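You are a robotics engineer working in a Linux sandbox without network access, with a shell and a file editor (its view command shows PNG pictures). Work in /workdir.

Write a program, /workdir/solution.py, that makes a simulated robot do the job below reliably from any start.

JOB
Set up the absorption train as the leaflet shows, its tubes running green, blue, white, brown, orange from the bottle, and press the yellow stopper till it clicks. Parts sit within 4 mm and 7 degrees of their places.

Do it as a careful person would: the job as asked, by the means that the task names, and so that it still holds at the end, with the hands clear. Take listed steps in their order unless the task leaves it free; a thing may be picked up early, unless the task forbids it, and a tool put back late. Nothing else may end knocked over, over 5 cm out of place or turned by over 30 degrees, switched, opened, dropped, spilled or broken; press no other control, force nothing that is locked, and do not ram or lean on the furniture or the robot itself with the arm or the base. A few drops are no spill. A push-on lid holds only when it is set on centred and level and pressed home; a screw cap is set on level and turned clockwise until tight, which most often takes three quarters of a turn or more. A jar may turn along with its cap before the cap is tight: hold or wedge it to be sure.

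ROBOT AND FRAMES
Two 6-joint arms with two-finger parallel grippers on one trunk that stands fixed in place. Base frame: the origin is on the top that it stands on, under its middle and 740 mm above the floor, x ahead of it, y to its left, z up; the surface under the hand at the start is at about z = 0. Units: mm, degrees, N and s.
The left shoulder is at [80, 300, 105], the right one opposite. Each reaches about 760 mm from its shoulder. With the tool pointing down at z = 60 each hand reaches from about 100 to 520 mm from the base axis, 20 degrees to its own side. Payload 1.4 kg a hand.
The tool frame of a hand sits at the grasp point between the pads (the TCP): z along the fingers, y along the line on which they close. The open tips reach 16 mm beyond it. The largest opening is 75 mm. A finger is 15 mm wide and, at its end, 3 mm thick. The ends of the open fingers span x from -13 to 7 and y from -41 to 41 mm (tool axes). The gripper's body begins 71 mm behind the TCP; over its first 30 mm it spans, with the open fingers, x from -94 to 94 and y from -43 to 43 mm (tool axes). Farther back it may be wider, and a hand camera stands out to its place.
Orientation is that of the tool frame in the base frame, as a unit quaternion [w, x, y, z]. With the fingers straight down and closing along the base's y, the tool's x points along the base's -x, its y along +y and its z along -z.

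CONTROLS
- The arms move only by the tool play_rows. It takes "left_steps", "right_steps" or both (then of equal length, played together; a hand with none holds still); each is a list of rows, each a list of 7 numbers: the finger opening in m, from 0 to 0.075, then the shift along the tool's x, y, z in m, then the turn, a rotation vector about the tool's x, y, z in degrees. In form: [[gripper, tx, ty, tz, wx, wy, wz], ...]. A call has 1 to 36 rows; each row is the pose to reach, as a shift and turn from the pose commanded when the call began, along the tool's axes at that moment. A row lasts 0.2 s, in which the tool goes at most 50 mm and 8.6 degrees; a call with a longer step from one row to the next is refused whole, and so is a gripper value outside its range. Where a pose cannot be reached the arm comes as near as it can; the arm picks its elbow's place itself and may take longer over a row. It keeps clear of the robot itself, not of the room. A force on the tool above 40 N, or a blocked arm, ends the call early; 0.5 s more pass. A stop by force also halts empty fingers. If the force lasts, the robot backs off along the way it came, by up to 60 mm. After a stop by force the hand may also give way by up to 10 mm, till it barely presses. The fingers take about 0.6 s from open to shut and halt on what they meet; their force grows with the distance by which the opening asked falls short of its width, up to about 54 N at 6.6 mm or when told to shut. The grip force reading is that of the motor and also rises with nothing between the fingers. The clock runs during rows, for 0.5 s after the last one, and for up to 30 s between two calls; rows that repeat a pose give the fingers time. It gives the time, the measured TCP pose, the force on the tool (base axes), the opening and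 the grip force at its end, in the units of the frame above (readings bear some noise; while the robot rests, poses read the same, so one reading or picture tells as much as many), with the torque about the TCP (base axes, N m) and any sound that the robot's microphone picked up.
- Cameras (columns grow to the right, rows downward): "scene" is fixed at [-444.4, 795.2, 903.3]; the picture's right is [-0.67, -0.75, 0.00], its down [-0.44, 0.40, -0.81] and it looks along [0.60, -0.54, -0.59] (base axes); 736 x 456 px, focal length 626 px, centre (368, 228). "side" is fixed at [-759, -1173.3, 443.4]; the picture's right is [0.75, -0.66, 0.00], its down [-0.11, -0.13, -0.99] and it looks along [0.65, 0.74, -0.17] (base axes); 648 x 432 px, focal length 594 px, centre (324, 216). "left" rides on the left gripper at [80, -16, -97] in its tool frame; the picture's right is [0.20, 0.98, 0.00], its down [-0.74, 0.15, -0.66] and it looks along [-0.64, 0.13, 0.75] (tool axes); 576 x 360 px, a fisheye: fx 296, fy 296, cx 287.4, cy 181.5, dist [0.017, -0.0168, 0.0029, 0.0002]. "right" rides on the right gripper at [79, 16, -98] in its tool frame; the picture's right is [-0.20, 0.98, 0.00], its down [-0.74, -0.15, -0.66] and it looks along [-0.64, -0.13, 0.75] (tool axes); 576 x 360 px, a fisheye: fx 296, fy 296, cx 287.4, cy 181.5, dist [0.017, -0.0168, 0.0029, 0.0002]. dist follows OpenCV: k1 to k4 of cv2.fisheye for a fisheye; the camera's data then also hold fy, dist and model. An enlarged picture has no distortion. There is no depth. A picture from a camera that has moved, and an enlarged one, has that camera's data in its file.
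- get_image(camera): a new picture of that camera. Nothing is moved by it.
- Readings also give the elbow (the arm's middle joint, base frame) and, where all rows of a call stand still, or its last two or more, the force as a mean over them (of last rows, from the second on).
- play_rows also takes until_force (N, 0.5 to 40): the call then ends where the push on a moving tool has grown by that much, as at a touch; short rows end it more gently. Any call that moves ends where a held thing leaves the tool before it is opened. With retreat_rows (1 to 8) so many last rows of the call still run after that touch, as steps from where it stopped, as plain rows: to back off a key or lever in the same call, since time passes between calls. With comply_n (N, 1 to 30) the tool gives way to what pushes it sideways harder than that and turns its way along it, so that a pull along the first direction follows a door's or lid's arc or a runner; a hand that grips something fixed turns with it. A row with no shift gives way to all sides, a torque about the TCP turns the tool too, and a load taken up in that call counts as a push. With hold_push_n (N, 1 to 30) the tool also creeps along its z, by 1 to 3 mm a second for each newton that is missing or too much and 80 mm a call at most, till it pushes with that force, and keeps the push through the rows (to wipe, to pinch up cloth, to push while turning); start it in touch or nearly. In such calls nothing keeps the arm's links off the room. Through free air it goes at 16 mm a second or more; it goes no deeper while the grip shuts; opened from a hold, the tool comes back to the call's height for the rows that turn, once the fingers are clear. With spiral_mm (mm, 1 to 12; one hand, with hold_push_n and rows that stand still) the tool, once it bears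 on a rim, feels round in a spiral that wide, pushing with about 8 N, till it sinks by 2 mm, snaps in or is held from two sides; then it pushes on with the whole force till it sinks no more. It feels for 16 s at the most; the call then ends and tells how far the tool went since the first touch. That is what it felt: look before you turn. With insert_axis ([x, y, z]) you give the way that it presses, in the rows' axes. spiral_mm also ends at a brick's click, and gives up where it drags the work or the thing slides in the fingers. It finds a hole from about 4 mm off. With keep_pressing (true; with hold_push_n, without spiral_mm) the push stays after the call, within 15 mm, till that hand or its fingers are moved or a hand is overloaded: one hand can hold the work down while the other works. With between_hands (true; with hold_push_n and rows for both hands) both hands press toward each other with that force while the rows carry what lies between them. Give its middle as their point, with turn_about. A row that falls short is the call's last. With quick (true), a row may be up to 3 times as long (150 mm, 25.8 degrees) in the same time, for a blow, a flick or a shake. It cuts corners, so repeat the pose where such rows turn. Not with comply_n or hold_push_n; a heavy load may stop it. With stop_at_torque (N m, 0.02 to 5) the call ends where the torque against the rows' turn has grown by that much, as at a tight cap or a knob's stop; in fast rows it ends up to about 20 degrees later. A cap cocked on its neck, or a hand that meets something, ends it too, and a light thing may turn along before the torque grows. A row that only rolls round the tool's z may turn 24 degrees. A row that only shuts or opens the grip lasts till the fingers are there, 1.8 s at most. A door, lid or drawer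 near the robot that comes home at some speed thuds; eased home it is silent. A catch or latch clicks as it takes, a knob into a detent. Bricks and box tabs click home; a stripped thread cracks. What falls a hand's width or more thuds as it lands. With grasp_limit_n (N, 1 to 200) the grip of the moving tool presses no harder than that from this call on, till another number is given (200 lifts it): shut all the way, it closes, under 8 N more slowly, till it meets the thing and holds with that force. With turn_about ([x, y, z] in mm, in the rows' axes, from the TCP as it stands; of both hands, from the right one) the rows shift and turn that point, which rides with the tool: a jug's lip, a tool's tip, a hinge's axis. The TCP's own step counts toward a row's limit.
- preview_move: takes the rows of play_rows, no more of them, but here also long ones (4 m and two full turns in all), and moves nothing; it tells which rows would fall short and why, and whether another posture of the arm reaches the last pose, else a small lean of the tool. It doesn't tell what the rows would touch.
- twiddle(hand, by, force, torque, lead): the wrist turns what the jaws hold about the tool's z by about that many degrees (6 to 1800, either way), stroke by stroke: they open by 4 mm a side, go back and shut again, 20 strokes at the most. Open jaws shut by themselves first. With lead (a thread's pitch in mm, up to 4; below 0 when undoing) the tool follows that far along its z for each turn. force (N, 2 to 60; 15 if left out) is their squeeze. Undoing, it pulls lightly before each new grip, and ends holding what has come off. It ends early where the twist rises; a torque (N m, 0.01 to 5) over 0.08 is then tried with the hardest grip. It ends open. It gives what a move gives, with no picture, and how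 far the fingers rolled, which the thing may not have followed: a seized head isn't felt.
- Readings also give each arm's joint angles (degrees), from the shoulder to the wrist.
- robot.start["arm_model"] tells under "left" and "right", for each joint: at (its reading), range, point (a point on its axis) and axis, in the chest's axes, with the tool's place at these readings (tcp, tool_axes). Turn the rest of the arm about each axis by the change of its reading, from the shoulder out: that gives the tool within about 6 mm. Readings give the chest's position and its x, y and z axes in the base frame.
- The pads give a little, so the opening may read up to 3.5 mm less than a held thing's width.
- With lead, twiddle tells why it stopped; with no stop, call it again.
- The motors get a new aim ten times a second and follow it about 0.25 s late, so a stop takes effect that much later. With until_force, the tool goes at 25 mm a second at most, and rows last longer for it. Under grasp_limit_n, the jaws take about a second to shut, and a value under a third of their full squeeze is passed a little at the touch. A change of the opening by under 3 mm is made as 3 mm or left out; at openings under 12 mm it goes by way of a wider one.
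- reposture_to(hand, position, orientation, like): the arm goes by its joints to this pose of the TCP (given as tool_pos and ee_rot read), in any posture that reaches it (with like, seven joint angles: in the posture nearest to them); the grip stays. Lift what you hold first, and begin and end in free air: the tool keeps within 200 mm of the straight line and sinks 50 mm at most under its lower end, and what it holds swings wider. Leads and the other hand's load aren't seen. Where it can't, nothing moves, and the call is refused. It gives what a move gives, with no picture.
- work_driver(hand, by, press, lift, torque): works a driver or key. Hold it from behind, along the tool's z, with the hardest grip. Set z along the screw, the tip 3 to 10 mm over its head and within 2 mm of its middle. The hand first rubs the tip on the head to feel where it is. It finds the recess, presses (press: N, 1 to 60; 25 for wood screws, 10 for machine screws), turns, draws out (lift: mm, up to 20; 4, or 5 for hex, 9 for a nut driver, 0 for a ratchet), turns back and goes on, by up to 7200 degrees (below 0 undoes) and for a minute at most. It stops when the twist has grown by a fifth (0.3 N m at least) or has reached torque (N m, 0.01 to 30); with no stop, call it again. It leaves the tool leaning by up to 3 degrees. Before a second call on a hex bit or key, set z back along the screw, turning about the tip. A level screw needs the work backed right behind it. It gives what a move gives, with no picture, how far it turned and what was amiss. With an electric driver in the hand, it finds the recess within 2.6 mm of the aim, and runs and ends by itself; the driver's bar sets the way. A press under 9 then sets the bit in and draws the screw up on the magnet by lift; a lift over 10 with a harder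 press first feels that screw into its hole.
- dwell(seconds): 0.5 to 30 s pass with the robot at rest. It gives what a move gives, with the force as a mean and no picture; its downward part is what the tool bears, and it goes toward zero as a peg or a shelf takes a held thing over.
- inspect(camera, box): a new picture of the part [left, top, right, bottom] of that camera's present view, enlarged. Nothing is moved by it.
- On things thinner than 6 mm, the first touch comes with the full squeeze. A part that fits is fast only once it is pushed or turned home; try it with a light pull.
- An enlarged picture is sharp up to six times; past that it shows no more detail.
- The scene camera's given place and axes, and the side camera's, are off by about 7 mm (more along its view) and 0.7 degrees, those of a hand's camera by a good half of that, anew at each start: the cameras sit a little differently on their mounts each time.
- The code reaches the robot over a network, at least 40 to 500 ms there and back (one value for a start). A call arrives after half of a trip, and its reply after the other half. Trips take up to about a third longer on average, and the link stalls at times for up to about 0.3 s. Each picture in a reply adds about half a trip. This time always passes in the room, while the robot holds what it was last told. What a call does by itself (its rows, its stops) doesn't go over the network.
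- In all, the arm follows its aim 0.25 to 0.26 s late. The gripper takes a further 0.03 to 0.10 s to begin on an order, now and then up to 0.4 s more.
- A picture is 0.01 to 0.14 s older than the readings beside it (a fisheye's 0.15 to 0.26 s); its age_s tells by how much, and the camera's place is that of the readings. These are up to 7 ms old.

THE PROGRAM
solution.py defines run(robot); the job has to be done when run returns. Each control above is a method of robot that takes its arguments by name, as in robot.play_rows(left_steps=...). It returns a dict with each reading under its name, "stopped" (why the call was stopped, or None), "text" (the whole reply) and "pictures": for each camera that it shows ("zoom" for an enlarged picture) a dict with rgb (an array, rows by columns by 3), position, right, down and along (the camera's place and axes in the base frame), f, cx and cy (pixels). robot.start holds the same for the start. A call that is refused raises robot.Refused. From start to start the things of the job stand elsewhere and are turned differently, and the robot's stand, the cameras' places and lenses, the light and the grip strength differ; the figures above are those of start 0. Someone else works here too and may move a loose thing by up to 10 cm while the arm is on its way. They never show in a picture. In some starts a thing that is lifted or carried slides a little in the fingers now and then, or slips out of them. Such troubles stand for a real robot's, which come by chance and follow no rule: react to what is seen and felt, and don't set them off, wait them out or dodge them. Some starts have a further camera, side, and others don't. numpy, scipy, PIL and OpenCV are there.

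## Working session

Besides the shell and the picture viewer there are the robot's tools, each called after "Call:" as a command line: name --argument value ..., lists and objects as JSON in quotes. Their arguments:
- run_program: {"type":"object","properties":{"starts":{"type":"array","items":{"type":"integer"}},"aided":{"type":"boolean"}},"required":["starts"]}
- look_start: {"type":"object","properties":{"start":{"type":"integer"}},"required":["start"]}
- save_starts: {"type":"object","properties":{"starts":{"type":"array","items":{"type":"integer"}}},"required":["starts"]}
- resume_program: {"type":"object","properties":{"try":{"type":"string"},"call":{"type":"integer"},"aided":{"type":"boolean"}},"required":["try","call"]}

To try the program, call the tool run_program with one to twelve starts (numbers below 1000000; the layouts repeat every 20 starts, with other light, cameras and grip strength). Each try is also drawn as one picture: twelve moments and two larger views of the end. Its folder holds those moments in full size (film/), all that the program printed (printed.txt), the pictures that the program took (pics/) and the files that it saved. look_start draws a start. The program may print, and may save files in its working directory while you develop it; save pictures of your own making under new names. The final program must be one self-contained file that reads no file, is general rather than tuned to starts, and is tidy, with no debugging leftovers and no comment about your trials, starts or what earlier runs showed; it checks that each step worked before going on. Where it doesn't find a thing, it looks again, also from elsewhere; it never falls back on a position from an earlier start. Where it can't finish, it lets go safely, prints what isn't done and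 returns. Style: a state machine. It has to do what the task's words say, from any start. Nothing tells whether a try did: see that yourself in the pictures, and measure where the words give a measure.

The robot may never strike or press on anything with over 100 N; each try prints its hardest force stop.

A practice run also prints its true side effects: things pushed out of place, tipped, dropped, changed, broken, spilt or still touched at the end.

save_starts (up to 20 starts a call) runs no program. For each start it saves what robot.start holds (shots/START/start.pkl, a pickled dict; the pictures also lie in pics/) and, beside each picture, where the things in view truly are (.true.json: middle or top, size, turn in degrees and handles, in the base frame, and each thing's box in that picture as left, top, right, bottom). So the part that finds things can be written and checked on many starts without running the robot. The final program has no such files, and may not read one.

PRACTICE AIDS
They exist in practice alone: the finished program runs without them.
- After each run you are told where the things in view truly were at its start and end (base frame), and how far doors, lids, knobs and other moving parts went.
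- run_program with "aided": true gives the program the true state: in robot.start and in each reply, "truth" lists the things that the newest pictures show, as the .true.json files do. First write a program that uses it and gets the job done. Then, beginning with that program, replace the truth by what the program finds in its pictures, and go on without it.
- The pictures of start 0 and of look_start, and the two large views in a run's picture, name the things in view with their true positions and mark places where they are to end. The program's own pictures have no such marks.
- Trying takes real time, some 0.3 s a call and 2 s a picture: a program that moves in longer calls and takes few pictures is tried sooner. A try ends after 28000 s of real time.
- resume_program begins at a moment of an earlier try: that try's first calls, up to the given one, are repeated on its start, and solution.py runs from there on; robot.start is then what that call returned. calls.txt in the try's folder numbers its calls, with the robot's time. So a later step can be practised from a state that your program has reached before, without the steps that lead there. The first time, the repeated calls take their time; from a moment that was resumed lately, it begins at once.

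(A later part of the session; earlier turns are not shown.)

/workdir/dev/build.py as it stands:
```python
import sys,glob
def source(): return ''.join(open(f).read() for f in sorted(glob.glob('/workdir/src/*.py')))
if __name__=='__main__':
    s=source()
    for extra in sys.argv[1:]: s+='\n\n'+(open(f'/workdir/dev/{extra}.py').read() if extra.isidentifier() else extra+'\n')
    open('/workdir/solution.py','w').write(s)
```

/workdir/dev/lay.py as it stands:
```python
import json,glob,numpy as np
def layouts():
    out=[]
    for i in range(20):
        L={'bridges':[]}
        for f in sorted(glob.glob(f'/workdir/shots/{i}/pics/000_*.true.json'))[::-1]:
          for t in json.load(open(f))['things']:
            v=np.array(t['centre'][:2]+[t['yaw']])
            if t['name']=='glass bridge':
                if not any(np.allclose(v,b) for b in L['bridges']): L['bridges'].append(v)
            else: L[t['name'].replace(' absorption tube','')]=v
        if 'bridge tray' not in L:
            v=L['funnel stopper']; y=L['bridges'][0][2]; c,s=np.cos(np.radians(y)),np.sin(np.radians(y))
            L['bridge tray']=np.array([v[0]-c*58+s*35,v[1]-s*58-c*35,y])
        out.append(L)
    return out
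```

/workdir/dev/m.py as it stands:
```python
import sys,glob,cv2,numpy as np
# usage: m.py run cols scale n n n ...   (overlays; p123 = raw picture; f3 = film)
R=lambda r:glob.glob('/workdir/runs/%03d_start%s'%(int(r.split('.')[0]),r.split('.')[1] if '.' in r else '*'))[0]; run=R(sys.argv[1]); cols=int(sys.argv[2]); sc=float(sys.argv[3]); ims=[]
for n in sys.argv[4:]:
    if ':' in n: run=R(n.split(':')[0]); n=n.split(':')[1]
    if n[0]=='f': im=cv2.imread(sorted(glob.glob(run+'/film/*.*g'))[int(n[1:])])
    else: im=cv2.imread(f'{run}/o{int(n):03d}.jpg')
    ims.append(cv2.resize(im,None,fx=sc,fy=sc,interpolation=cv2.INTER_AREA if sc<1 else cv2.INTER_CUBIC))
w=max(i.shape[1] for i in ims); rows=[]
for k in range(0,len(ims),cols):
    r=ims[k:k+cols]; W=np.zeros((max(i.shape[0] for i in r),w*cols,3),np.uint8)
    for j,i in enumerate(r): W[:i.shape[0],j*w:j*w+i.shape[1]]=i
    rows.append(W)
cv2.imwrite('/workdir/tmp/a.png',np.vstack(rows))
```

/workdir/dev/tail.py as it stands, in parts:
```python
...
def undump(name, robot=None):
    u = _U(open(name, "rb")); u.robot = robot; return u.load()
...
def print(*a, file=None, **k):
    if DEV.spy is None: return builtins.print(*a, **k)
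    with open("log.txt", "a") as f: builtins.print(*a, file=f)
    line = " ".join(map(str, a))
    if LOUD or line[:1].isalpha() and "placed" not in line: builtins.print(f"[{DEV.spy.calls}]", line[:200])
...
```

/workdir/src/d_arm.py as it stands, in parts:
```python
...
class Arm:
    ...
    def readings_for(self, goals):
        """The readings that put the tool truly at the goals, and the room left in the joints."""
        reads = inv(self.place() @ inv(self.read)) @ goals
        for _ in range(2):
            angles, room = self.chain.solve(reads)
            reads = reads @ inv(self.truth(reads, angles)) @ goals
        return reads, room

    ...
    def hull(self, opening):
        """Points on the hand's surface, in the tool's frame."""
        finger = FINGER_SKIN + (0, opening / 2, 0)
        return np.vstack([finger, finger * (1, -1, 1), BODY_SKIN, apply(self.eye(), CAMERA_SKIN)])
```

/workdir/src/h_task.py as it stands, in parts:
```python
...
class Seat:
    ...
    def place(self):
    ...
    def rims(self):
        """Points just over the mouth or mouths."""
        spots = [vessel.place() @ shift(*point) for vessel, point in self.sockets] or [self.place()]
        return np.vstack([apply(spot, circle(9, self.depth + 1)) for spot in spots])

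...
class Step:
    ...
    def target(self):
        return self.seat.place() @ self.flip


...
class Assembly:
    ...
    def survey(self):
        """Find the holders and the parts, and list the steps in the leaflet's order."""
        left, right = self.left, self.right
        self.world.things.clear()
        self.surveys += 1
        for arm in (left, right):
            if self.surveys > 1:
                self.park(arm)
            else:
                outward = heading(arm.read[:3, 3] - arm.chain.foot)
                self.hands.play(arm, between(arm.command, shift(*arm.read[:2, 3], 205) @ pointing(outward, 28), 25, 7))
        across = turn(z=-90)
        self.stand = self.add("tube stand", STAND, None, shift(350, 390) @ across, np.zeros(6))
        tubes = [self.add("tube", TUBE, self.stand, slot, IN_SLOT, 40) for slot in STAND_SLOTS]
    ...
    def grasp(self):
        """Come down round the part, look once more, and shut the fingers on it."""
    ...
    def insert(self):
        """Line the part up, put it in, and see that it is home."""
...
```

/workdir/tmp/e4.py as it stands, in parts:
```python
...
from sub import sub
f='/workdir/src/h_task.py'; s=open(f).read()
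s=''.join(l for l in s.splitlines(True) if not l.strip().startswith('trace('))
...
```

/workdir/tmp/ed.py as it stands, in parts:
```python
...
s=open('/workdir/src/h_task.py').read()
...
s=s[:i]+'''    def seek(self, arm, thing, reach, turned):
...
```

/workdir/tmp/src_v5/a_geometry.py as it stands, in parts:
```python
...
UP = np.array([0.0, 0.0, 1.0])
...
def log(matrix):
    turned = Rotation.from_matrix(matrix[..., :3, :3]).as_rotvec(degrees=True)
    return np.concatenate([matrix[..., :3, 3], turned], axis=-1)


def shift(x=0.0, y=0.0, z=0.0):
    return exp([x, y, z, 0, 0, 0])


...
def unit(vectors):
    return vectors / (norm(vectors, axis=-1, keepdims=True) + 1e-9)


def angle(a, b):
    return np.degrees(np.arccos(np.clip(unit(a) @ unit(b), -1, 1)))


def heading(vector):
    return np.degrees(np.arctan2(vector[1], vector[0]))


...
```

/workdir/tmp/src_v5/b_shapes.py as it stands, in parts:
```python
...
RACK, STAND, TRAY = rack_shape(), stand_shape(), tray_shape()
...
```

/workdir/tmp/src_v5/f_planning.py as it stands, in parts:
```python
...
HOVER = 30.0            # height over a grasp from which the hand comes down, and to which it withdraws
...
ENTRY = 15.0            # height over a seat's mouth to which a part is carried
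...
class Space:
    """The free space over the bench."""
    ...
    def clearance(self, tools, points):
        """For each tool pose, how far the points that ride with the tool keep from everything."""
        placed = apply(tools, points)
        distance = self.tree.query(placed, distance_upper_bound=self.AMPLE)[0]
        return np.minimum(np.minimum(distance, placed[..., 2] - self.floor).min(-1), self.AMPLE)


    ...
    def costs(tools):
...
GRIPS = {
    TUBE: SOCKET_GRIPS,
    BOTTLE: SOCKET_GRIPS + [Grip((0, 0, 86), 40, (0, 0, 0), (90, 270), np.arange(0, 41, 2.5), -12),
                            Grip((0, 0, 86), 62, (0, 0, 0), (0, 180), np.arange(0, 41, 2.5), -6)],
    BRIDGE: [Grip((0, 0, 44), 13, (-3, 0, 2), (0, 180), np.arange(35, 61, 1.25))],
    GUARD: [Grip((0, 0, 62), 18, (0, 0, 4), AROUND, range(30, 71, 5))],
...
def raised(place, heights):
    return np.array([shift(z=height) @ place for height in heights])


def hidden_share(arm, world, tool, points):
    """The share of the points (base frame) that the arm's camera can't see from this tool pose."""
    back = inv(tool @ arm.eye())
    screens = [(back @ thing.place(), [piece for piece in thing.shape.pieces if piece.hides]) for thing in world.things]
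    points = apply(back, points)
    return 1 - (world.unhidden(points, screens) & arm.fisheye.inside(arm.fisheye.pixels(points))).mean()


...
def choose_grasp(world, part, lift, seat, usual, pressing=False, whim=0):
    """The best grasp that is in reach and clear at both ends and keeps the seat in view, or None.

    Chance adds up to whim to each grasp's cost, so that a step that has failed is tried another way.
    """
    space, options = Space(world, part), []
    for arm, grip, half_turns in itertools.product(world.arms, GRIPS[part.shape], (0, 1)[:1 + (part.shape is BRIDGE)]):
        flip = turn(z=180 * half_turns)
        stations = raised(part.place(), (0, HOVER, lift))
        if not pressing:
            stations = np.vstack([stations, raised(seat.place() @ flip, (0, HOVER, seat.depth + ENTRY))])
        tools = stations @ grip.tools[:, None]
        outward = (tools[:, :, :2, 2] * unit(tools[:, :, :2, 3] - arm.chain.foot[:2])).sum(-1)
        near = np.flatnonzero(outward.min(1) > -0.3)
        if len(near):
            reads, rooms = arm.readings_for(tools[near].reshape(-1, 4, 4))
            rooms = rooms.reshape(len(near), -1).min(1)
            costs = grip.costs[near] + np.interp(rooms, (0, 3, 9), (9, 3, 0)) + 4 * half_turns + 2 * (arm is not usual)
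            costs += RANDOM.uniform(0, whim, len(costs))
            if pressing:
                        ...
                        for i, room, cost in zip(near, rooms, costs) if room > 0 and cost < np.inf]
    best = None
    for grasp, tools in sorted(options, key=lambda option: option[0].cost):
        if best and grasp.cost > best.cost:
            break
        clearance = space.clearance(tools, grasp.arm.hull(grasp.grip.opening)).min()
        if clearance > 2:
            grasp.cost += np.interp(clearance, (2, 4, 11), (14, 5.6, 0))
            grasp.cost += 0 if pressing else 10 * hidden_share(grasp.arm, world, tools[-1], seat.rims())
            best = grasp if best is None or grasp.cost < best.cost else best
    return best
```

```bash
cd /workdir && python3 dev/m.py 44.40 3 0.62 434 443 482 281 44.33:390 44.43:422; grep -B8 -A14 "bridge isn't seen" runs/044_start40/log.txt runs/044_start33/log.txt -h | grep -v "^  (" | cut -c1-130
```

```text
== carry white-brown bridge call 278 t=390.1
    [281] r rack 0.91 d=[-1.  -1.8  0.3 -0.2  0.2  0.1]
    [281] r white tube 0.70 d=[ 0.   0.  -0.2  0.   0.  -0.1]
    [281] r brown tube 0.67 d=[ 0.   0.1  0.  -0.1 -0.1 -0.1]
    [281] r white-brown bridge 0.00 d=[ 0.  0.  0.  0. -0. -0.]
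carry: the white-brown bridge isn't seen in the hand
== retry white-brown bridge call 281 t=396.0
== carry white-brown bridge call 281 t=396.0
    [284] r rack 0.95 d=[ 0.1  0.   0.   0.   0.  -0.1]
    [284] r white tube 0.67 d=[ 0.  -0.1 -0.  -0.   0.  -0.1]
    [284] r brown tube 0.66 d=[ 0.  -0.   0.   0.  -0.  -0.1]
    [284] r white-brown bridge 0.67 d=[0.7 4.8 1.7 6.2 0.4 0.1]
== insert white-brown bridge call 284 t=398.9
    [287] r rack 0.90 d=[ 0.1  0.1 -0.1 -0.   0.  -0. ]
    [287] r white tube 0.68 d=[-0.   0.  -0.1 -0.1  0.  -0. ]
    [287] r brown tube 0.65 d=[ 0.   0.1  0.  -0.   0.   0. ]
--
== carry brown-orange bridge call 387 t=607.0
    [390] r rack 0.85 d=[-0.3 -1.5  0.5 -0.3  0.1  0. ]
    [390] r brown tube 0.63 d=[-0.2  0.  -0.5  0.   0.2 -0. ]
    [390] r orange tube 0.79 d=[-0.1  0.4 -0.2  0.5 -0.1  0.2]
    [390] r brown-orange bridge 0.00 d=[0. 0. 0. 0. 0. 0.]
carry: the brown-orange bridge isn't seen in the hand
== retry brown-orange bridge call 390 t=613.4
== carry brown-orange bridge call 390 t=613.4
    [393] r rack 0.84 d=[ 0.3  0.4  0.2 -0.  -0.  -0.1]
    [393] r brown tube 0.69 d=[ 0.   0.2 -0.1 -0.   0.1  0.1]
    [393] r orange tube 0.77 d=[ 0.1  0.1 -0.   0.   0.   0. ]
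    [393] r brown-orange bridge 0.69 d=[-0.7  4.   1.1  5.   1.6  0.3]
== insert brown-orange bridge call 393 t=616.9
    [396] r rack 0.85 d=[ 0.3  0.1  0.3 -0.2 -0.  -0.2]
    [396] r brown tube 0.71 d=[-0.2  0.1 -0.4 -0.   0.2  0. ]
    [396] r orange tube 0.73 d=[ 0.1  0.  -0.1  0.1  0.1 -0.1][ WARN:0@0.024] global loadsave.cpp:275 findDecoder imread_('/workdir/runs/044_start43/o422.jpg'): can't open/read file: check file path/integrity
Traceback (most recent call last):
  File "/workdir/dev/m.py", line 8, in <module>
    ims.append(cv2.resize(im,None,fx=sc,fy=sc,interpolation=cv2.INTER_AREA if sc<1 else cv2.INTER_CUBIC))
               ~~~~~~~~~~^^^^^^^^^^^^^^^^^^^^^^^^^^^^^^^^^^^^^^^^^^^^^^^^^^^^^^^^^^^^^^^^^^^^^^^^^^^^^^^
cv2.error: OpenCV(4.12.0) /io/opencv/modules/imgproc/src/resize.cpp:4208: error: (-215:Assertion failed) !ssize.empty() in function 'resize'
```

View /workdir/tmp/a.png

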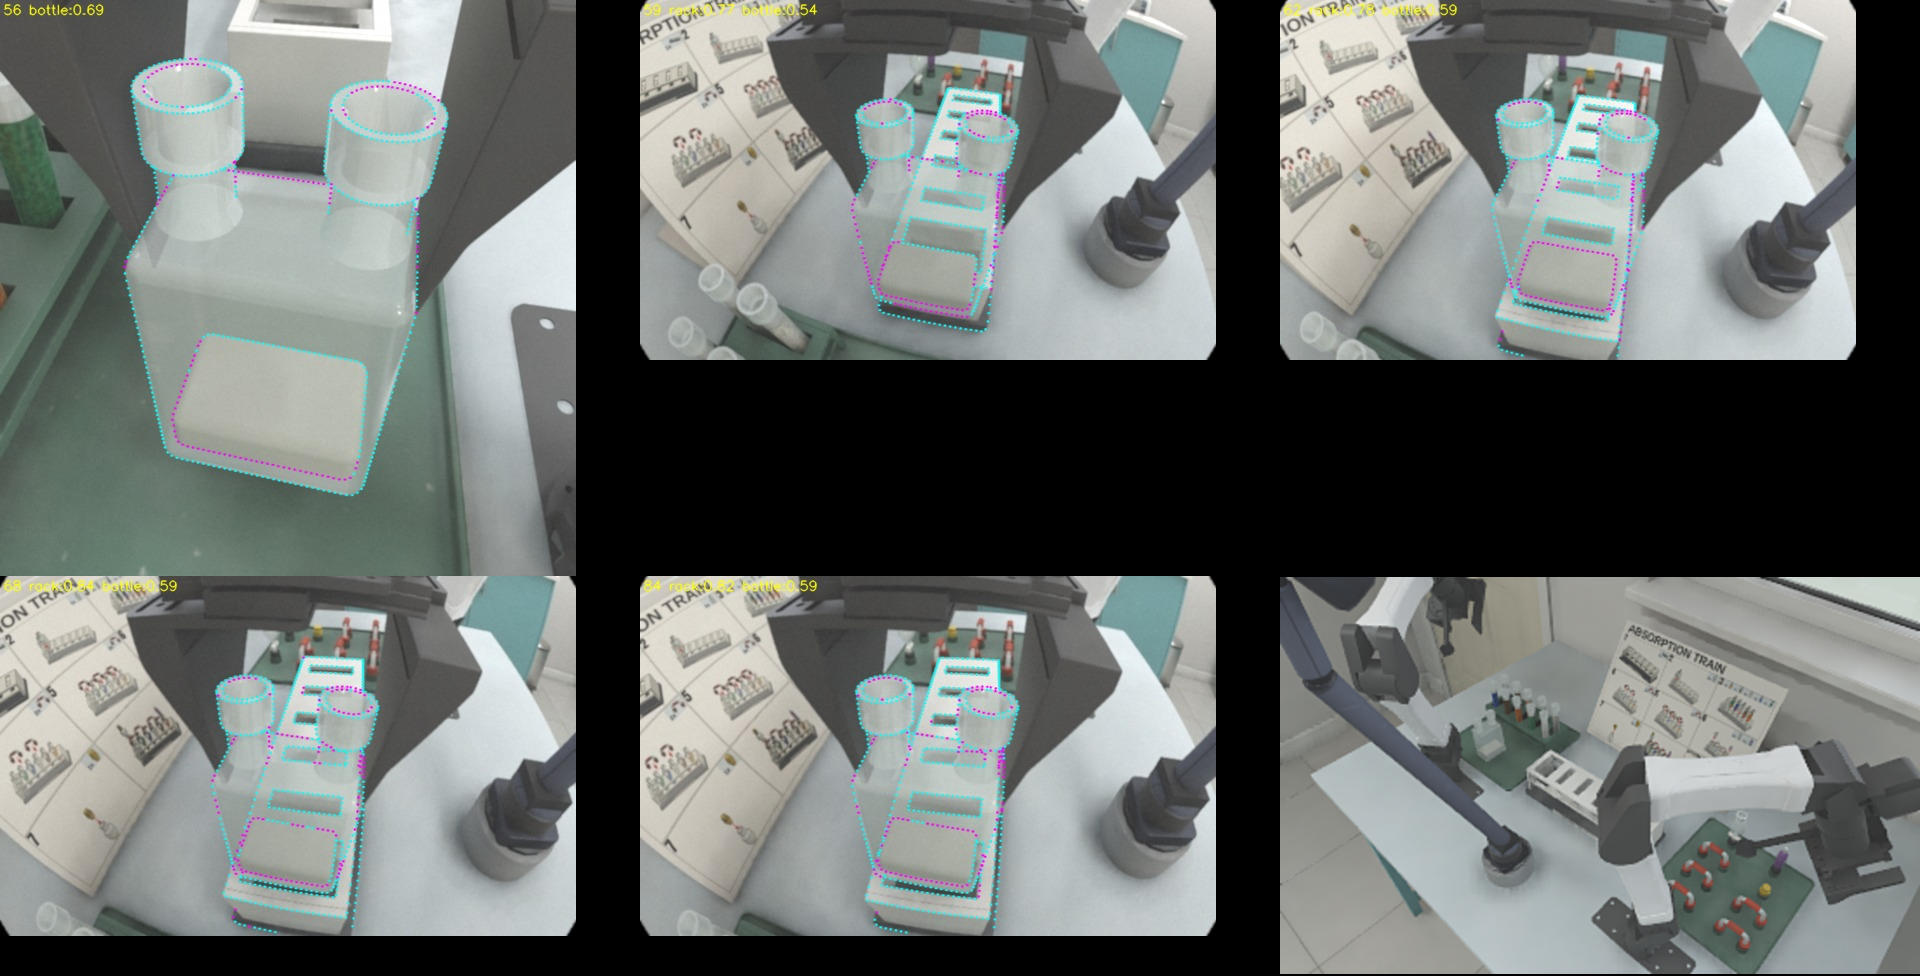

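```bash
cd /workdir && python3 dev/m.py 44.40 3 0.75 434 443 482 281 284 44.33:393
```

```text
(no output)
```

View /workdir/tmp/a.png

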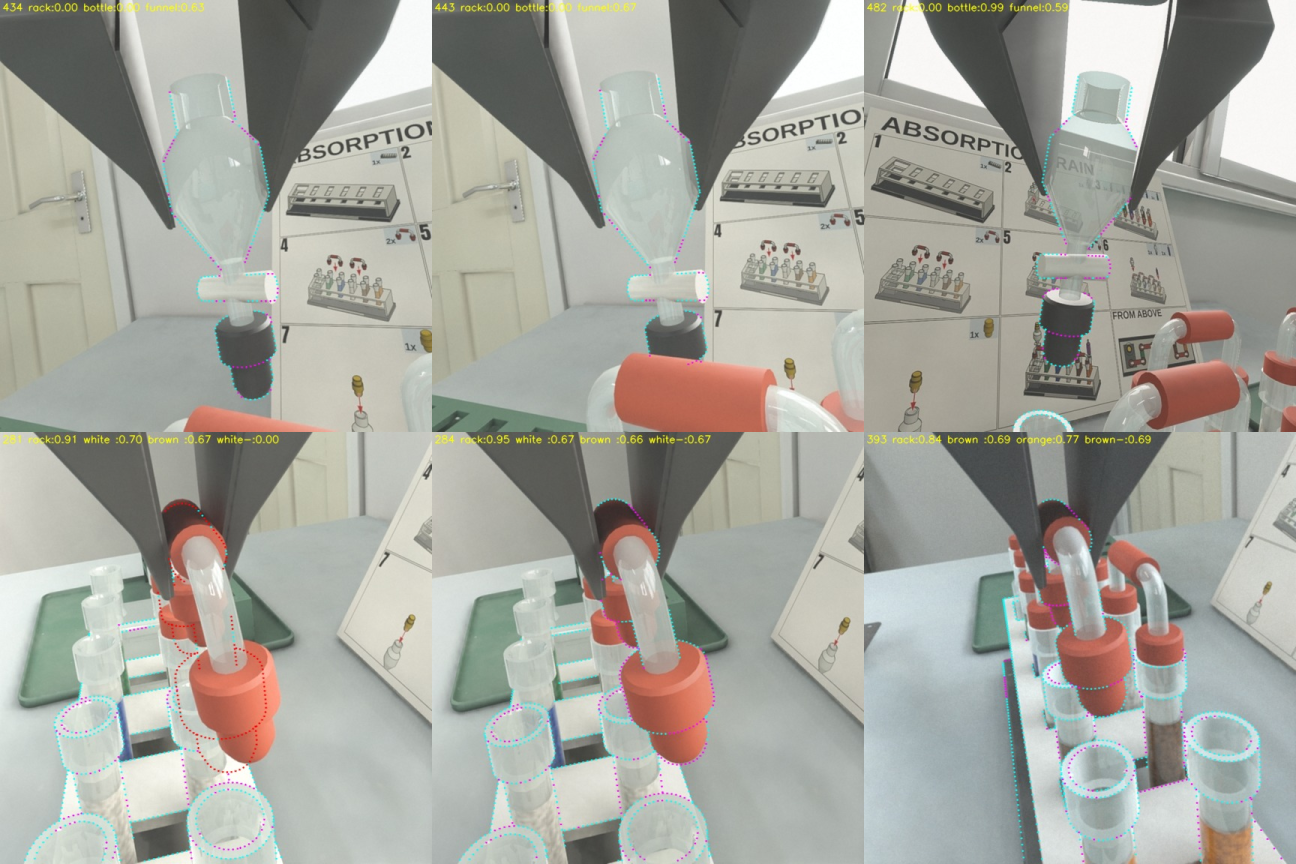

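```bash
cd /workdir && awk '/== approach white-brown/{p=1} /== insert white-brown/{p=0} p' runs/044_start40/log.txt | cut -c1-150; awk '/== lift brown-orange/{p=1} /== retry brown-orange/{p=0} p' runs/044_start33/log.txt | cut -c1-150;  awk '/== approach funnel/{p=1} /== grasp funnel/{p=0} p' runs/044_start40/log.txt | grep grasp
```

```text
== approach white-brown bridge call 267 t=374.6
  (268) r n=22 at [ 327.9 -323.    78.3] lag [-1.3  1.6  1.8 -0.1  0.1  0.1] F [ 0.2 -0.3  1.8] w 29.4 g 0.3   
  (269) r n=1 at [ 327.6 -323.4   78.4] lag [-1.6  1.2  1.9 -0.1  0.1 -0. ] F [-0.4  1.2  0.9] w 29.4 g 0.0   
    [270] r tray 0.67 d=[ 0.5  0.5 -1.1  0.2 -0.2 -0. ]
    [270] r white-brown bridge 0.78 d=[ 0.  -0.1 -0.  -0.1  0.  -0. ]
   grasp az 89 tilt 35 point [ 0.  0. 44.]
== grasp white-brown bridge call 270 t=381.6
  (271) r n=5 at [ 327.7 -322.3   49. ] lag [-0.8  2.3  2.3  0.1  0.4  0.2] F [0.5 0.2 0.1] w 29.4 g 0.1   
  (272) r n=1 at [ 327.5 -322.3   49.1] lag [-1.   2.3  2.4  0.1  0.4  0.2] F [0.5 0.  1.1] w 29.4 g 0.1   
    [273] r white-brown bridge 0.84 d=[-0.4 -0.2 -0.   0.1  0.1  0. ]
    [273] r fingers 0.81 d=[-0.   0.   0.1  0.   0.   0. ]
  (274) r n=3 at [ 327.8 -322.1   49. ] lag [-0.8  2.6  2.3  0.1  0.3  0. ] F [0.5 0.3 1.3] w 10.9 g 53.6 {'grasp_limit_n': 50}  
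== lift white-brown bridge call 274 t=386.0
  (275) r n=5 at [ 326.9 -322.    73.9] lag [-1.7  2.  -2.8  0.2  0.7  0.3] F [-0.3  1.2 -1.3] w 11.2 g 54.3   
  (276) r n=1 at [ 326.9 -322.    73.9] lag [-1.7  2.  -2.8  0.2  0.7  0.3] F [-0.3 -0.1 -0.4] w 11.2 g 54.6   
    [277] r white-brown bridge 0.78 d=[ 0.3 -0.2  0.  -0.4 -0.  -0. ]
  (278) r n=3 at [ 326.5 -321.8   76.3] lag [-1.8  2.2 -3.8  0.2  0.5  0.3] F [ 0.  -0.4 -0.6] w 11.2 g 54.5   
== carry white-brown bridge call 278 t=390.1
  (279) r n=20 at [339.9   8.5 201.5] lag [-1.9  0.1  2.6  0.3  0.1  0.4] F [-0.5 -1.9 -0.4] w 11.5 g 54.8   
  (280) r n=1 at [339.9   8.5 201.5] lag [-1.9  0.1  2.6  0.3  0.1  0.4] F [ 0.1 -1.1 -1. ] w 11.5 g 54.0   
    [281] r rack 0.91 d=[-1.  -1.8  0.3 -0.2  0.2  0.1]
    [281] r white tube 0.70 d=[ 0.   0.  -0.2  0.   0.  -0.1]
    [281] r brown tube 0.67 d=[ 0.   0.1  0.  -0.1 -0.1 -0.1]
    [281] r white-brown bridge 0.00 d=[ 0.  0.  0.  0. -0. -0.]
carry: the white-brown bridge isn't seen in the hand
== retry white-brown bridge call 281 t=396.0
== carry white-brown bridge call 281 t=396.0
  (282) r n=4 at [341.3  10.4 202.4] lag [-0.5  0.9  2.   0.3 -0.2  0.1] F [-1.4 -0.7 -1. ] w 11.5 g 54.1   
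  (283) r n=1 at [341.3  10.5 202.4] lag [-0.5  1.   2.   0.3 -0.2  0.1] F [-1.1  0.1 -0.7] w 11.5 g 53.6   
    [284] r rack 0.95 d=[ 0.1  0.   0.   0.   0.  -0.1]
    [284] r white tube 0.67 d=[ 0.  -0.1 -0.  -0.   0.  -0.1]
    [284] r brown tube 0.66 d=[ 0.  -0.   0.   0.  -0.  -0.1]
    [284] r white-brown bridge 0.67 d=[0.7 4.8 1.7 6.2 0.4 0.1]
== lift brown-orange bridge call 382 t=601.4
  (383) r n=5 at [ 381.1 -200.3   71.6] lag [-0.8  0.3 -3.5 -0.2  0.3 -0.2] F [-1.2  0.1 -2.1] w 11.2 g 49.6   
  (384) r n=1 at [ 380.9 -199.    72. ] lag [-1.   1.6 -3.1 -0.   0.5 -0.2] F [-0.7  0.1 -0.2] w 11.0 g 48.7   
  (385) r n=1 at [ 380.9 -199.    72. ] lag [-1.   1.6 -3.1 -0.   0.5 -0.2] F [-1.   0.4 -0.2] w 11.0 g 48.7   
    [386] r brown-orange bridge 0.76 d=[-0.2  0.2  2.2  0.3  0.2  0. ]
  (387) r n=3 at [ 380.5 -198.4   75.5] lag [-1.   1.2 -3.7 -0.3  0.1 -0.1] F [ 0.4 -0.2  0.1] w 11.0 g 49.1   
== carry brown-orange bridge call 387 t=607.0
  (388) r n=19 at [293.7 -49.7 198.4] lag [ 0.8  2.4  0.6  0.  -0.1  0.1] F [ 0.1 -0.1  1.1] w 11.2 g 49.8   
  (389) r n=1 at [293.7 -49.7 198.4] lag [ 0.8  2.4  0.6  0.  -0.1  0.1] F [-0.4  0.3  0.6] w 11.2 g 50.3   
    [390] r rack 0.85 d=[-0.3 -1.5  0.5 -0.3  0.1  0. ]
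    [390] r brown tube 0.63 d=[-0.2  0.  -0.5  0.   0.2 -0. ]
    [390] r orange tube 0.79 d=[-0.1  0.4 -0.2  0.5 -0.1  0.2]
    [390] r brown-orange bridge 0.00 d=[0. 0. 0. 0. 0. 0.]
carry: the brown-orange bridge isn't seen in the hand
   grasp az 37 tilt 55 point [ 0.  0. 70.]
   grasp az -38 tilt 55 point [ 0.  0. 70.]
```

```bash
cd /workdir && for r in runs/037_* runs/044_*; do echo -n "$(basename $r): "; awk '/== approach (funnel|guard|stopper)/{n=$3} /grasp az/{if(n!=""){printf "%s %s az %s tilt %s | ", n, arm, $3, $5; n=""}} /^    \[/{arm=$2}' $r/log.txt; echo; done
```

```text
037_start24: guard r az 15 tilt 31 | funnel r az 61 tilt 45 | stopper r az 60 tilt 53 | stopper l az -71 tilt 58 | 
037_start25: guard r az 24 tilt 31 | funnel r az 61 tilt 40 | stopper r az 61 tilt 47 | stopper l az -49 tilt 38 | 
037_start26: guard r az 14 tilt 32 | funnel l az -61 tilt 40 | stopper l az -53 tilt 50 | stopper l az -57 tilt 53 | 
037_start27: guard r az 22 tilt 32 | funnel l az -38 tilt 34 | stopper l az -22 tilt 47 | stopper l az -36 tilt 48 | 
037_start28: guard r az 22 tilt 32 | funnel r az 53 tilt 30 | stopper r az 60 tilt 37 | stopper l az -40 tilt 38 | 
037_start29: guard r az 12 tilt 31 | funnel l az -47 tilt 40 | stopper l az -40 tilt 47 | stopper l az -17 tilt 36 | 
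037_start30: guard r az 16 tilt 30 | funnel r az 68 tilt 50 | stopper r az 53 tilt 57 | stopper l az -32 tilt 35 | 
037_start31: guard r az 21 tilt 32 | funnel l az -37 tilt 31 | stopper l az -31 tilt 45 | stopper l az -35 tilt 61 | 
037_start36: guard r az 21 tilt 30 | funnel l az -45 tilt 41 | stopper l az -39 tilt 45 | stopper l az -39 tilt 46 | 
037_start39: guard r az 24 tilt 30 | funnel l az -67 tilt 45 | stopper l az -59 tilt 52 | stopper l az -52 tilt 41 | 
044_start33: guard r az 16 tilt 30 | funnel r az 68 tilt 50 | stopper r az 61 tilt 56 | stopper l az -42 tilt 35 | 
044_start34: guard r az 22 tilt 32 | funnel r az 68 tilt 50 | stopper r az 60 tilt 57 | stopper l az -1 tilt 35 | 
044_start35: guard r az 22 tilt 32 | funnel r az 68 tilt 49 | stopper r az 60 tilt 56 | stopper l az -32 tilt 35 | 
044_start37: guard r az 16 tilt 31 | funnel r az 61 tilt 40 | stopper r az 61 tilt 44 | stopper l az -10 tilt 42 | 
044_start38: guard r az 22 tilt 32 | funnel r az 68 tilt 50 | stopper r az 60 tilt 55 | stopper l az -36 tilt 35 | 
044_start40: guard r az 14 tilt 31 | funnel r az 37 tilt 55 | funnel l az -38 tilt 55 | stopper r az 60 tilt 56 | stopper l az -10 tilt 35 | 
044_start41: guard r az 16 tilt 31 | funnel r az 70 tilt 50 | stopper r az 70 tilt 57 | stopper l az -12 tilt 33 | 
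044_start42: guard r az 22 tilt 32 | funnel r az 68 tilt 50 | stopper r az 61 tilt 55 | stopper l az -30 tilt 35 | 
044_start43: guard r az 15 tilt 30 | funnel r az 60 tilt 49 | stopper r az 67 tilt 55 | stopper l az -19 tilt 37 | 
```

```bash
cd /workdir && cat dev/load.py; grep -n "== approach funnel" runs/044_start40/log.txt; cat > tmp/cand.py <<'E'
import sys; sys.path.insert(0,'/workdir/dev')
exec(open('/workdir/dev/load.py').read())
a,_=undump(sys.argv[1])
step=a.step; part=step.part; world=a.world; seat=step.seat; lift=step.lift
space=Space(world,part); rows=[]
for arm,grip in itertools.product(world.arms,GRIPS[part.shape]):
    stations=np.vstack([raised(part.place(),(0,HOVER,lift)),raised(seat.place(),(0,HOVER,seat.depth+ENTRY))])
    tools=stations@grip.tools[:,None]
    outward=(tools[:,:,:2,2]*unit(tools[:,:,:2,3]-arm.chain.foot[:2])).sum(-1)
    near=np.flatnonzero(outward.min(1)>-0.3)
    reads,rooms=arm.readings_for(tools[near].reshape(-1,4,4)); rooms=rooms.reshape(len(near),-1).min(1)
    for i,room in zip(near,rooms):
        if room>0:
            c=space.clearance(tools[i],arm.hull(grip.opening)).min()
            if c>1:
                h=hidden_share(arm,world,tools[i][-1],seat.rims()); z=tools[i][0][:3,2]
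                cost=grip.costs[i]+np.interp(room,(0,3,9),(9,3,0))+2*(arm is not a.arm)+np.interp(c,(2,4,11),(14,5.6,0))+10*h
                rows.append((cost,arm.name,heading(z),angle(z,-UP),room,c,h))
for r in sorted(rows)[:14]: print("%.1f %s az %.0f tilt %.0f room %.1f clear %.1f hidden %.2f"%r)
E

```

```text
import sys,types,pickle,json,time,glob,os
sys.path.insert(0,'/workdir/dev')
from build import source
open('/workdir/tmp/sol.py','w').write(source()+'\n\n'+open('/workdir/dev/tail.py').read())
sys.path.insert(0,'/workdir/tmp')
import sol
from sol import *
from PIL import Image
np.set_printoptions(precision=2,suppress=True,linewidth=200)
def overlay(world,arm,shot,things,scale=1,anywhere=False):
    im=cv2.resize(shot.rgb,None,fx=scale,fy=scale,interpolation=cv2.INTER_CUBIC)
    for t in things:
        v=world.view(arm,t); E=world.edges(shot,t,v,world.screens(arm,t) if t in world.things else [],anywhere)
        if len(E)==0: continue
        u,n=shot.project(v,E); d,c=shot.edges_near(u,n,E[:,6:],2)
        for p,ok in zip(u,(c*np.exp(-d*d)).max(1)):
            p=(p+.5)*scale-.5; cv2.circle(im,(int(p[0]*16),int(p[1]*16)),10,(0,255,255) if ok>0.4 else (255,0,255),-1,cv2.LINE_AA,4)
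    return np.ascontiguousarray(im[::-1,::-1])
def sheet(ims,cols,out='/workdir/tmp/a.png'):
    w=max(i.shape[1] for i in ims); h=max(i.shape[0] for i in ims)
    W=np.zeros((h*((len(ims)+cols-1)//cols),w*cols,3),np.uint8)
    for k,i in enumerate(ims): W[(k//cols)*h:(k//cols)*h+i.shape[0],(k%cols)*w:(k%cols)*w+i.shape[1]]=i
    Image.fromarray(W).save(out)

def rundir(r): r=str(r); return glob.glob('/workdir/runs/%03d_start%s'%(int(r.split('.')[0]),r.split('.')[1] if '.' in r else '*'))[0]
def getlook(run,n): return sol.undump(f'{rundir(run)}/look{n:03d}.pkl')
def getstate(run,n): return sol.undump(f'{rundir(run)}/state{n:03d}.pkl')[0]
def named(a,name): return [t for t in a.world.things if t.name.startswith(name)]
def fitshape(cases,make,p,steps,rounds=3,doubt=np.diag([2,2,2,1.5,1.5,1.5])**2):
    """cases: (world,arm,shot,thing); coordinate descent on shape parameters"""
    views=[w.view(a,t) for w,a,sh,t in cases]; scr=[w.screens(a,t) for w,a,sh,t in cases]
    def merit(p,keep=False):
        S=make(**p); tot=[]
        for k,(w,a,sh,t) in enumerate(cases):
            t.shape=S; at=lambda v:w.edges(sh,t,v,scr[k])
            st,_,share,n=sh.polish(lambda s:views[k]@exp(s),doubt,np.zeros(6),at); tot.append(share)
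            if keep: views[k]=views[k]@exp(st)
        return np.mean(tot)
    best=merit(p,True); steps=dict(steps)
    for r in range(rounds):
        for k,s in steps.items():
            c=[(merit({**p,k:p[k]+s*m}),m) for m in(-3,-2,-1,1,2,3)]
            v,m=max(c)
            if v>best: p[k]=round(p[k]+s*m,2); best=merit(p,True)
        steps={k:s*.6 for k,s in steps.items()}; print(round(best,3),p)
    S=make(**p); ims=[]
    for k,(w,a,sh,t) in enumerate(cases):
        t.shape=S; t.local=t.local@inv(w.view(a,t))@views[k]; ims.append(overlay(w,a,sh,[t]))
    return ims
720:== approach funnel call 419 t=571.4
795:== approach funnel call 463 t=633.8
```

```bash
cd /workdir && python3 tmp/cand.py runs/044_start40/state419.pkl; for r in 044_start41 044_start34 037_start30; do n=$(grep "== approach funnel" runs/$r/log.txt | head -1 | awk '{print $5}'); echo $r; python3 tmp/cand.py runs/$r/state$n.pkl | head -4; done
```

```text
15.5 right az 37 tilt 55 room 9.1 clear 22.0 hidden 1.00
15.5 right az 44 tilt 55 room 13.2 clear 22.0 hidden 1.00
15.5 right az 52 tilt 55 room 15.8 clear 22.0 hidden 1.00
15.5 right az 59 tilt 55 room 17.1 clear 19.8 hidden 1.00
15.8 left az -38 tilt 55 room 6.8 clear 13.8 hidden 0.72
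16.0 right az 29 tilt 60 room 13.2 clear 22.0 hidden 1.00
16.0 right az 37 tilt 60 room 19.1 clear 22.0 hidden 1.00
16.0 right az 44 tilt 60 room 23.4 clear 22.0 hidden 1.00
16.0 right az 52 tilt 60 room 26.3 clear 19.8 hidden 1.00
16.3 right az 59 tilt 50 room 6.5 clear 22.0 hidden 1.00
16.3 right az 67 tilt 50 room 6.4 clear 16.4 hidden 1.00
16.5 right az 22 tilt 65 room 14.9 clear 16.1 hidden 1.00
16.5 right az 29 tilt 65 room 22.8 clear 22.0 hidden 1.00
16.5 right az 37 tilt 65 room 29.0 clear 17.2 hidden 1.00
044_start41
13.3 right az 70 tilt 50 room 4.9 clear 16.2 hidden 0.62
13.4 right az 62 tilt 50 room 4.8 clear 22.0 hidden 0.62
14.2 left az -35 tilt 50 room 7.2 clear 16.6 hidden 0.62
14.8 left az -73 tilt 50 room 5.9 clear 13.1 hidden 0.62
044_start34
7.8 right az 68 tilt 50 room 3.3 clear 19.5 hidden 0.00
8.0 right az 68 tilt 55 room 13.9 clear 12.5 hidden 0.25
10.7 right az 30 tilt 60 room 10.7 clear 22.0 hidden 0.47
10.7 right az 45 tilt 60 room 20.6 clear 17.0 hidden 0.47
037_start30
10.9 right az 68 tilt 50 room 10.2 clear 18.1 hidden 0.59
11.2 right az 60 tilt 50 room 11.3 clear 22.0 hidden 0.62
11.8 right az 75 tilt 50 room 7.9 clear 12.1 hidden 0.62
11.9 right az 53 tilt 50 room 11.1 clear 22.0 hidden 0.69
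```

```bash
cd /workdir && awk '/== carry funnel/{p=1} /== release funnel/{p=0} p' runs/044_start43/log.txt | cut -c1-150
```

```text
== carry funnel call 410 t=653.5
  (411) r n=21 at [295.1 185.2 226.6] lag [ 0.1 -2.8 -1.9 -0.3  0.5  0.3] F [-0.9 -1.2 -0.7] w 32.6 g 53.7   
  (412) r n=1 at [295.1 185.2 226.6] lag [ 0.1 -2.8 -1.9 -0.3  0.5  0.3] F [-1.2 -1.9 -1.3] w 32.6 g 54.0   
    [413] r rack 0.00 d=[-0.  0.  0. -0. -0.  0.]
    [413] r bottle 0.70 d=[ 0.2 -0.9  0.1 -0.2 -0.1  0. ]
    [413] r funnel 0.60 d=[ 0.1 -0.1  0.  -0.   0.   0.3]
== insert funnel call 413 t=660.0
  (414) r n=3 at [294.5 187.  222.6] lag [ 0.1 -2.2 -1.  -0.4  0.3  0.2] F [0.5 0.  0.8] w 32.6 g 54.4   
  (415) r n=1 at [294.5 187.  222.4] lag [ 0.1 -2.2 -1.2 -0.4  0.3  0.4] F [ 1.  -0.2  1. ] w 32.6 g 53.8   
    [416] r rack 0.00 d=[ 0.  0.  0.  0. -0.  0.]
    [416] r bottle 0.75 d=[-0.3 -0.4  0.  -0.1  0.   0. ]
    [416] r funnel 0.62 d=[-0.  -0.  -0.   0.1  0.1  0.2]
  (417) r n=3 at [294.4 188.4 207.9] lag [-0.1 -1.  -5.6 -1.2  0.4  0.4] F [ 0.  -2.6 -2.1] w 32.6 g 53.9   
  (418) r n=3 at [294.6 188.7 207.8] lag [ 0.   0.1 -8.2 -1.3  0.6  0.3] F [-0.8 -0.6 -0.4] w 32.6 g 53.6   
  (419) r n=3 at [295.2 187.7 210.5] lag [ 0.7 -0.  -8.3 -1.2  0.6  0. ] F [ 0.6  0.7 -0.7] w 32.6 g 53.9   
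  (420) r n=3 at [295.1 187.7 210.7] lag [ 1.2  0.2 -9.1 -1.2  0.5 -0.1] F [-0.1  1.  -0.1] w 32.6 g 54.6   
  (421) r n=3 at [294.5 187.8 211.5] lag [ 1.   0.6 -9.  -1.2  0.6 -0.2] F [ 0.7 -0.1 -2. ] w 32.6 g 53.5   
  (422) r n=4 at [294.5 187.  202.3] lag [ 1.3 -0.  -3.5 -0.6  0.2  0. ] F [-0.7 -1.7 -1.6] w 32.6 g 54.0   
  lower_in False 5.4
insert: the funnel doesn't go in
== retry funnel call 422 t=672.2
  (423) r n=4 at [294.1 185.2 230.9] lag [ 0.7 -1.6 -2.1 -0.4  0.3 -0.1] F [-1.3 -2.5 -3.3] w 32.6 g 53.9   
== carry funnel call 423 t=673.8
  (424) r n=4 at [294.2 186.6 231.7] lag [ 0.7 -1.6 -1.7 -0.3  0.1  0.1] F [-3.  -6.5 -5.6] w 32.6 g 54.4   
  (425) r n=1 at [293.8 186.8 232. ] lag [ 0.2 -1.4 -1.4 -0.3  0.1  0.1] F [ 0.  -1.7 -1.7] w 32.6 g 54.3   
    [426] r rack 0.00 d=[ 0.  0.  0. -0.  0. -0.]
    [426] r bottle 0.72 d=[ 0.5  0.   0.1 -0.  -0.1  0. ]
    [426] r funnel 0.63 d=[-0.   0.1 -0.1  0.   0.   0.4]
== insert funnel call 426 t=676.4
  (427) r n=3 at [293.6 187.  218.7] lag [ 0.  -1.6 -5.  -1.   0.3  0.2] F [1.1 3.  0.9] w 32.6 g 54.1   
  (428) r n=1 at [293.5 187.  218.5] lag [-0.1 -1.6 -5.3 -1.   0.3  0.3] F [-0.2  1.3  0.6] w 32.6 g 53.3   
    [429] r rack 0.00 d=[ 0.  0.  0.  0. -0.  0.]
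    [429] r bottle 0.70 d=[-0.  -0.2  0.1 -0.  -0.   0. ]
    [429] r funnel 0.62 d=[ 0.  -0.1  0.  -0.  -0.1  0.4]
  (430) r n=3 at [293.6 188.6 209.2] lag [ 0.2 -0.7 -7.  -1.3  0.6  0.4] F [1.6 2.1 1. ] w 32.6 g 54.0   
  (431) r n=3 at [294.  188.1 210.1] lag [ 0.5 -0.7 -7.9 -1.7  0.5  0.4] F [-0.2 -2.  -2.3] w 32.6 g 54.3   
  (432) r n=3 at [294.  188.1 211.4] lag [ 0.7 -0.5 -7.8 -1.3  0.6  0.1] F [1.3 1.8 0.2] w 32.6 g 54.0   
  (433) r n=4 at [293.8 188.2 199.9] lag [ 0.7 -0.3 -4.8 -0.8  0.4 -0.2] F [1.5 2.  2. ] w 32.6 g 53.7   
  lower_in True 2.9
  (434) r n=2 at [294.5 187.5 196.8] lag [ 0.8 -0.6  0.1 -0.1  0.1 -0.3] F [2.7 4.9 3.9] w 32.6 g 53.7   
  (435) r n=1 at [294.3 187.5 196.4] lag [ 0.6 -0.6 -0.3 -0.1  0.1 -0.3] F [0.6 1.1 1. ] w 32.6 g 53.8   
    [436] r rack 0.00 d=[ 0. -0. -0. -0.  0.  0.]
    [436] r bottle 0.71 d=[-0.8 -0.4 -0.1 -0.3  0.2  0.1]
    [436] r funnel 0.61 d=[ 0.5 -0.4  0.1 -0.2 -0.3  0. ]
  insert State.RELEASE -0.3
```

```bash
cd /workdir && python3 - <<'E'
p='src/f_planning.py'; s=open(p).read()
a='''            grasp.cost += 0 if pressing else 10 * hidden_share(grasp.arm, world, tools[-1], seat.rims())
'''
b='''            if not pressing:
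                grasp.cost += np.interp(hidden_share(grasp.arm, world, tools[-1], seat.rims()), (0, 0.7, 1), (0, 7, 20))
'''
assert a in s; open(p,'w').write(s.replace(a,b))
E
awk 'length>120 {print FILENAME": "FNR": "length}' src/*.py
cat > tmp/hid.py <<'E'
exec(open('/workdir/dev/load.py').read())
import re
for run in sorted(glob.glob('/workdir/runs/044_*')+glob.glob('/workdir/runs/037_*')):
    out=[]
    for m in re.finditer(r'== grasp (.*) call (\d+)',open(run+'/log.txt').read()):
        a,_=undump(f'{run}/state{int(m[2]):03d}.pkl'); s=a.step
        if s.pressing: continue
        tool=shift(z=s.seat.depth+ENTRY)@s.target()@s.grasp
        h=hidden_share(a.arm,a.world,tool,s.seat.rims())
        if h>0.7: out.append(f'{m[1]} {h:.2f}')
    print(run[-11:],out)
E
python3 tmp/hid.py
```

```text
037_start24 []
037_start25 []
037_start26 []
037_start27 []
037_start28 ['orange tube 1.00']
037_start29 []
037_start30 []
037_start31 []
037_start36 []
037_start39 []
044_start33 []
044_start34 []
044_start35 []
044_start37 []
044_start38 []
044_start40 ['funnel 1.00', 'funnel 0.72']
044_start41 []
044_start42 []
044_start43 []
```

```bash
cd /workdir && n=$(grep "== approach orange" runs/037_start28/log.txt | head -1 | awk '{print $6}'); python3 tmp/cand.py runs/037_start28/state$n.pkl; cat dev/dry.py | head -40
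```

```text
13.5 left az -57 tilt 36 room 9.1 clear 17.5 hidden 1.00
14.0 left az -57 tilt 41 room 11.9 clear 15.3 hidden 1.00
14.0 left az -49 tilt 41 room 16.5 clear 12.0 hidden 1.00
14.5 left az -57 tilt 46 room 12.1 clear 12.6 hidden 1.00
14.5 left az -49 tilt 36 room 6.9 clear 14.2 hidden 1.00
14.7 left az -64 tilt 36 room 6.5 clear 19.2 hidden 1.00
15.4 left az -64 tilt 41 room 6.3 clear 16.4 hidden 1.00
15.4 left az -50 tilt 46 room 18.5 clear 9.9 hidden 1.00
15.4 left az -42 tilt 41 room 12.9 clear 9.3 hidden 1.00
15.7 left az -57 tilt 51 room 11.9 clear 10.1 hidden 1.00
16.0 left az -42 tilt 36 room 4.0 clear 11.4 hidden 1.00
16.2 left az -64 tilt 46 room 5.5 clear 13.6 hidden 1.00
16.4 left az -35 tilt 41 room 8.5 clear 8.4 hidden 1.00
16.9 left az -64 tilt 31 room 0.4 clear 20.6 hidden 0.56
import sys; sys.path.insert(0,'/workdir/dev')
from load import *
from lay import layouts
LAY=layouts()
class FakeRobot:
    Refused=Exception
    def __init__(s,i): s.start=pickle.load(open(f'/workdir/shots/{i}/start.pkl','rb'))
def make(i):
    """an Assembly whose survey is taken from the truth, without moving"""
    a=Assembly(Spy(FakeRobot(i))); L=LAY[i]
    P=lambda v,z=0: shift(v[0],v[1],z)@turn(z=v[2])
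    def seek(arm,t,*_):
        if t.shape is RACK: t.local=P(L['absorption rack'])
        if t.shape is TRAY: t.local=P(L['bridge tray'])
        if t.shape is STAND: t.local=P(L['orange'])
    a.seek=seek; a.view_of=lambda *k: None; a.world.locate=lambda *k: True; a.park=lambda arm: None; a.hands.play=lambda *k,**kw: True
    def nt(tubes):
        for n,t in zip(['white','green','orange','brown','blue'][::-1],tubes): t.name=n+' tube'
        return [named(a,c)[0] for c in ORDER]
    a.name_tubes=nt
    import io,contextlib
    with contextlib.redirect_stdout(io.StringIO()): sol.dump=lambda *k:None; a.survey()
    return a
def desc(part,g,seat):
    if g is None: return 'NONE'
    z=(part.place()@g.tool)[:3,2]; z2=(seat@g.flip@g.tool)[:3,2]
    return f"{g.arm.name[0]}{heading(z):4.0f}>{heading(z2):3.0f} t{angle(z,np.array([0,0,-1])):2.0f} c{g.cost:2.0f}"
if __name__=='__main__':
  for i in map(int,sys.argv[1:]) if len(sys.argv)>1 else range(20):
    a=make(i); out=[]
    for st in a.steps:
        if True:
            g=choose_grasp(a.world,st.part,st.lift,st.seat,a.arm,st.pressing); a.arm=g.arm if g else a.arm
            out.append(st.part.name[:1]+":"+desc(st.part,g,st.seat.place())) if g is None or g.cost>8 or st.part.shape in (FUNNEL,STOPPER,BOTTLE) else None
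        a.world.put(st.part,st.seat.holder,st.seat.local,np.ones(6))
    print(f'{i:2d}',' | '.join(out),flush=True)
```

```bash
cd /workdir && python3 - <<'E'
p='src/f_planning.py'; s=open(p).read()
a='''                grasp.cost += np.interp(hidden_share(grasp.arm, world, tools[-1], seat.rims()), (0, 0.7, 1), (0, 7, 20))
'''
b='''                blind = 10 if seat.holder.shape is RACK else 20     # the rack shows even where its slot doesn't
                hidden = hidden_share(grasp.arm, world, tools[-1], seat.rims())
                grasp.cost += np.interp(hidden, (0, 0.7, 1), (0, 7, blind))
'''
assert a in s; open(p,'w').write(s.replace(a,b))
E
timeout 560 python3 dev/dry.py 0 1 7 9 11 16 5 8 17 2>&1 | cut -c1-260
```

```text
 0 b:l   2> -2 t13 c-7 | g:r  90> 88 t35 c10 | f:r  60> 58 t50 c12 | s:r  60> 58 t58 c 9 | s:l  -9> -9 t33 c16
 1 b:l   1> -4 t13 c-7 | g:r -88> 86 t38 c11 | f:r  62> 56 t50 c12 | s:r  62> 56 t58 c10 | s:l -34>-34 t33 c16
 7 b:l  -2> -6 t13 c-7 | f:l -37>-43 t30 c 5 | s:l -30>-36 t43 c 5 | s:l  32> 32 t50 c16
 9 b:l   0> -1 t10 c-8 | b:r  88> 89 t55 c 8 | f:l -47>-46 t40 c 6 | s:l -39>-38 t45 c 5 | s:l -16>-16 t35 c15
11 b:l   0>  4 t15 c-7 | f:l -37>-33 t30 c 5 | s:l -30>-26 t43 c 5 | s:l -33>-33 t60 c17
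16 b:l  -1> -2 t10 c-7 | b:r  90> 88 t56 c13 | f:l -45>-47 t40 c 6 | s:l -37>-39 t45 c 5 | s:l  13> 13 t38 c16
 5 b:l   0> -2 t10 c-7 | g:r -90> 88 t35 c10 | f:r  60> 58 t40 c 4 | s:r  60> 58 t48 c 5 | s:l -54>-54 t38 c17
 8 b:l -88>-86 t 5 c 3 | o:l -50>-49 t35 c11 | g:r -90> 94 t35 c12 | b:r  90> 94 t35 c 9 | f:r  45> 49 t30 c 3 | s:r  60> 64 t38 c 4 | s:l -64>-64 t38 c18
17 b:l  -3>  4 t 8 c-6 | g:r -90> 94 t35 c10 | f:r  60> 64 t40 c 4 | s:r  60> 64 t45 c 5 | s:l -33>-33 t35 c17
```

```bash
cd /workdir && python3 - <<'E'
p='src/h_task.py'; s=open(p).read()
a='''        """Find the holders and the parts, and list the steps in the leaflet's order."""
'''
b='''        """Find the holders and the parts, and list the steps in the leaflet's order.

        The search for the tube stand begins before the left arm, and each further one beside what was found last.
        """
'''
assert a in s; open(p,'w').write(s.replace(a,b))
E
awk 'length>120 {print FILENAME": "FNR": "length}' src/*.py; python3 dev/build.py && python3 -c "import solution" && grep -n "open(\|pickle\|trace\|DEV\|truth\b" solution.py | head; wc -l solution.py; cp -r src tmp/src_v6; md5sum solution.py
```

```text
551:    """An arm's readings, and the errors that lie between them and the truth."""
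576:    def truth(self, reads, angles):
587:            reads = reads @ inv(self.truth(reads, angles)) @ goals
591:        return self.truth(self.read[None], self.angles[None])[0]
1541 solution.py
9ec2e91ed382e23becfcf551f0df0639  solution.py
```

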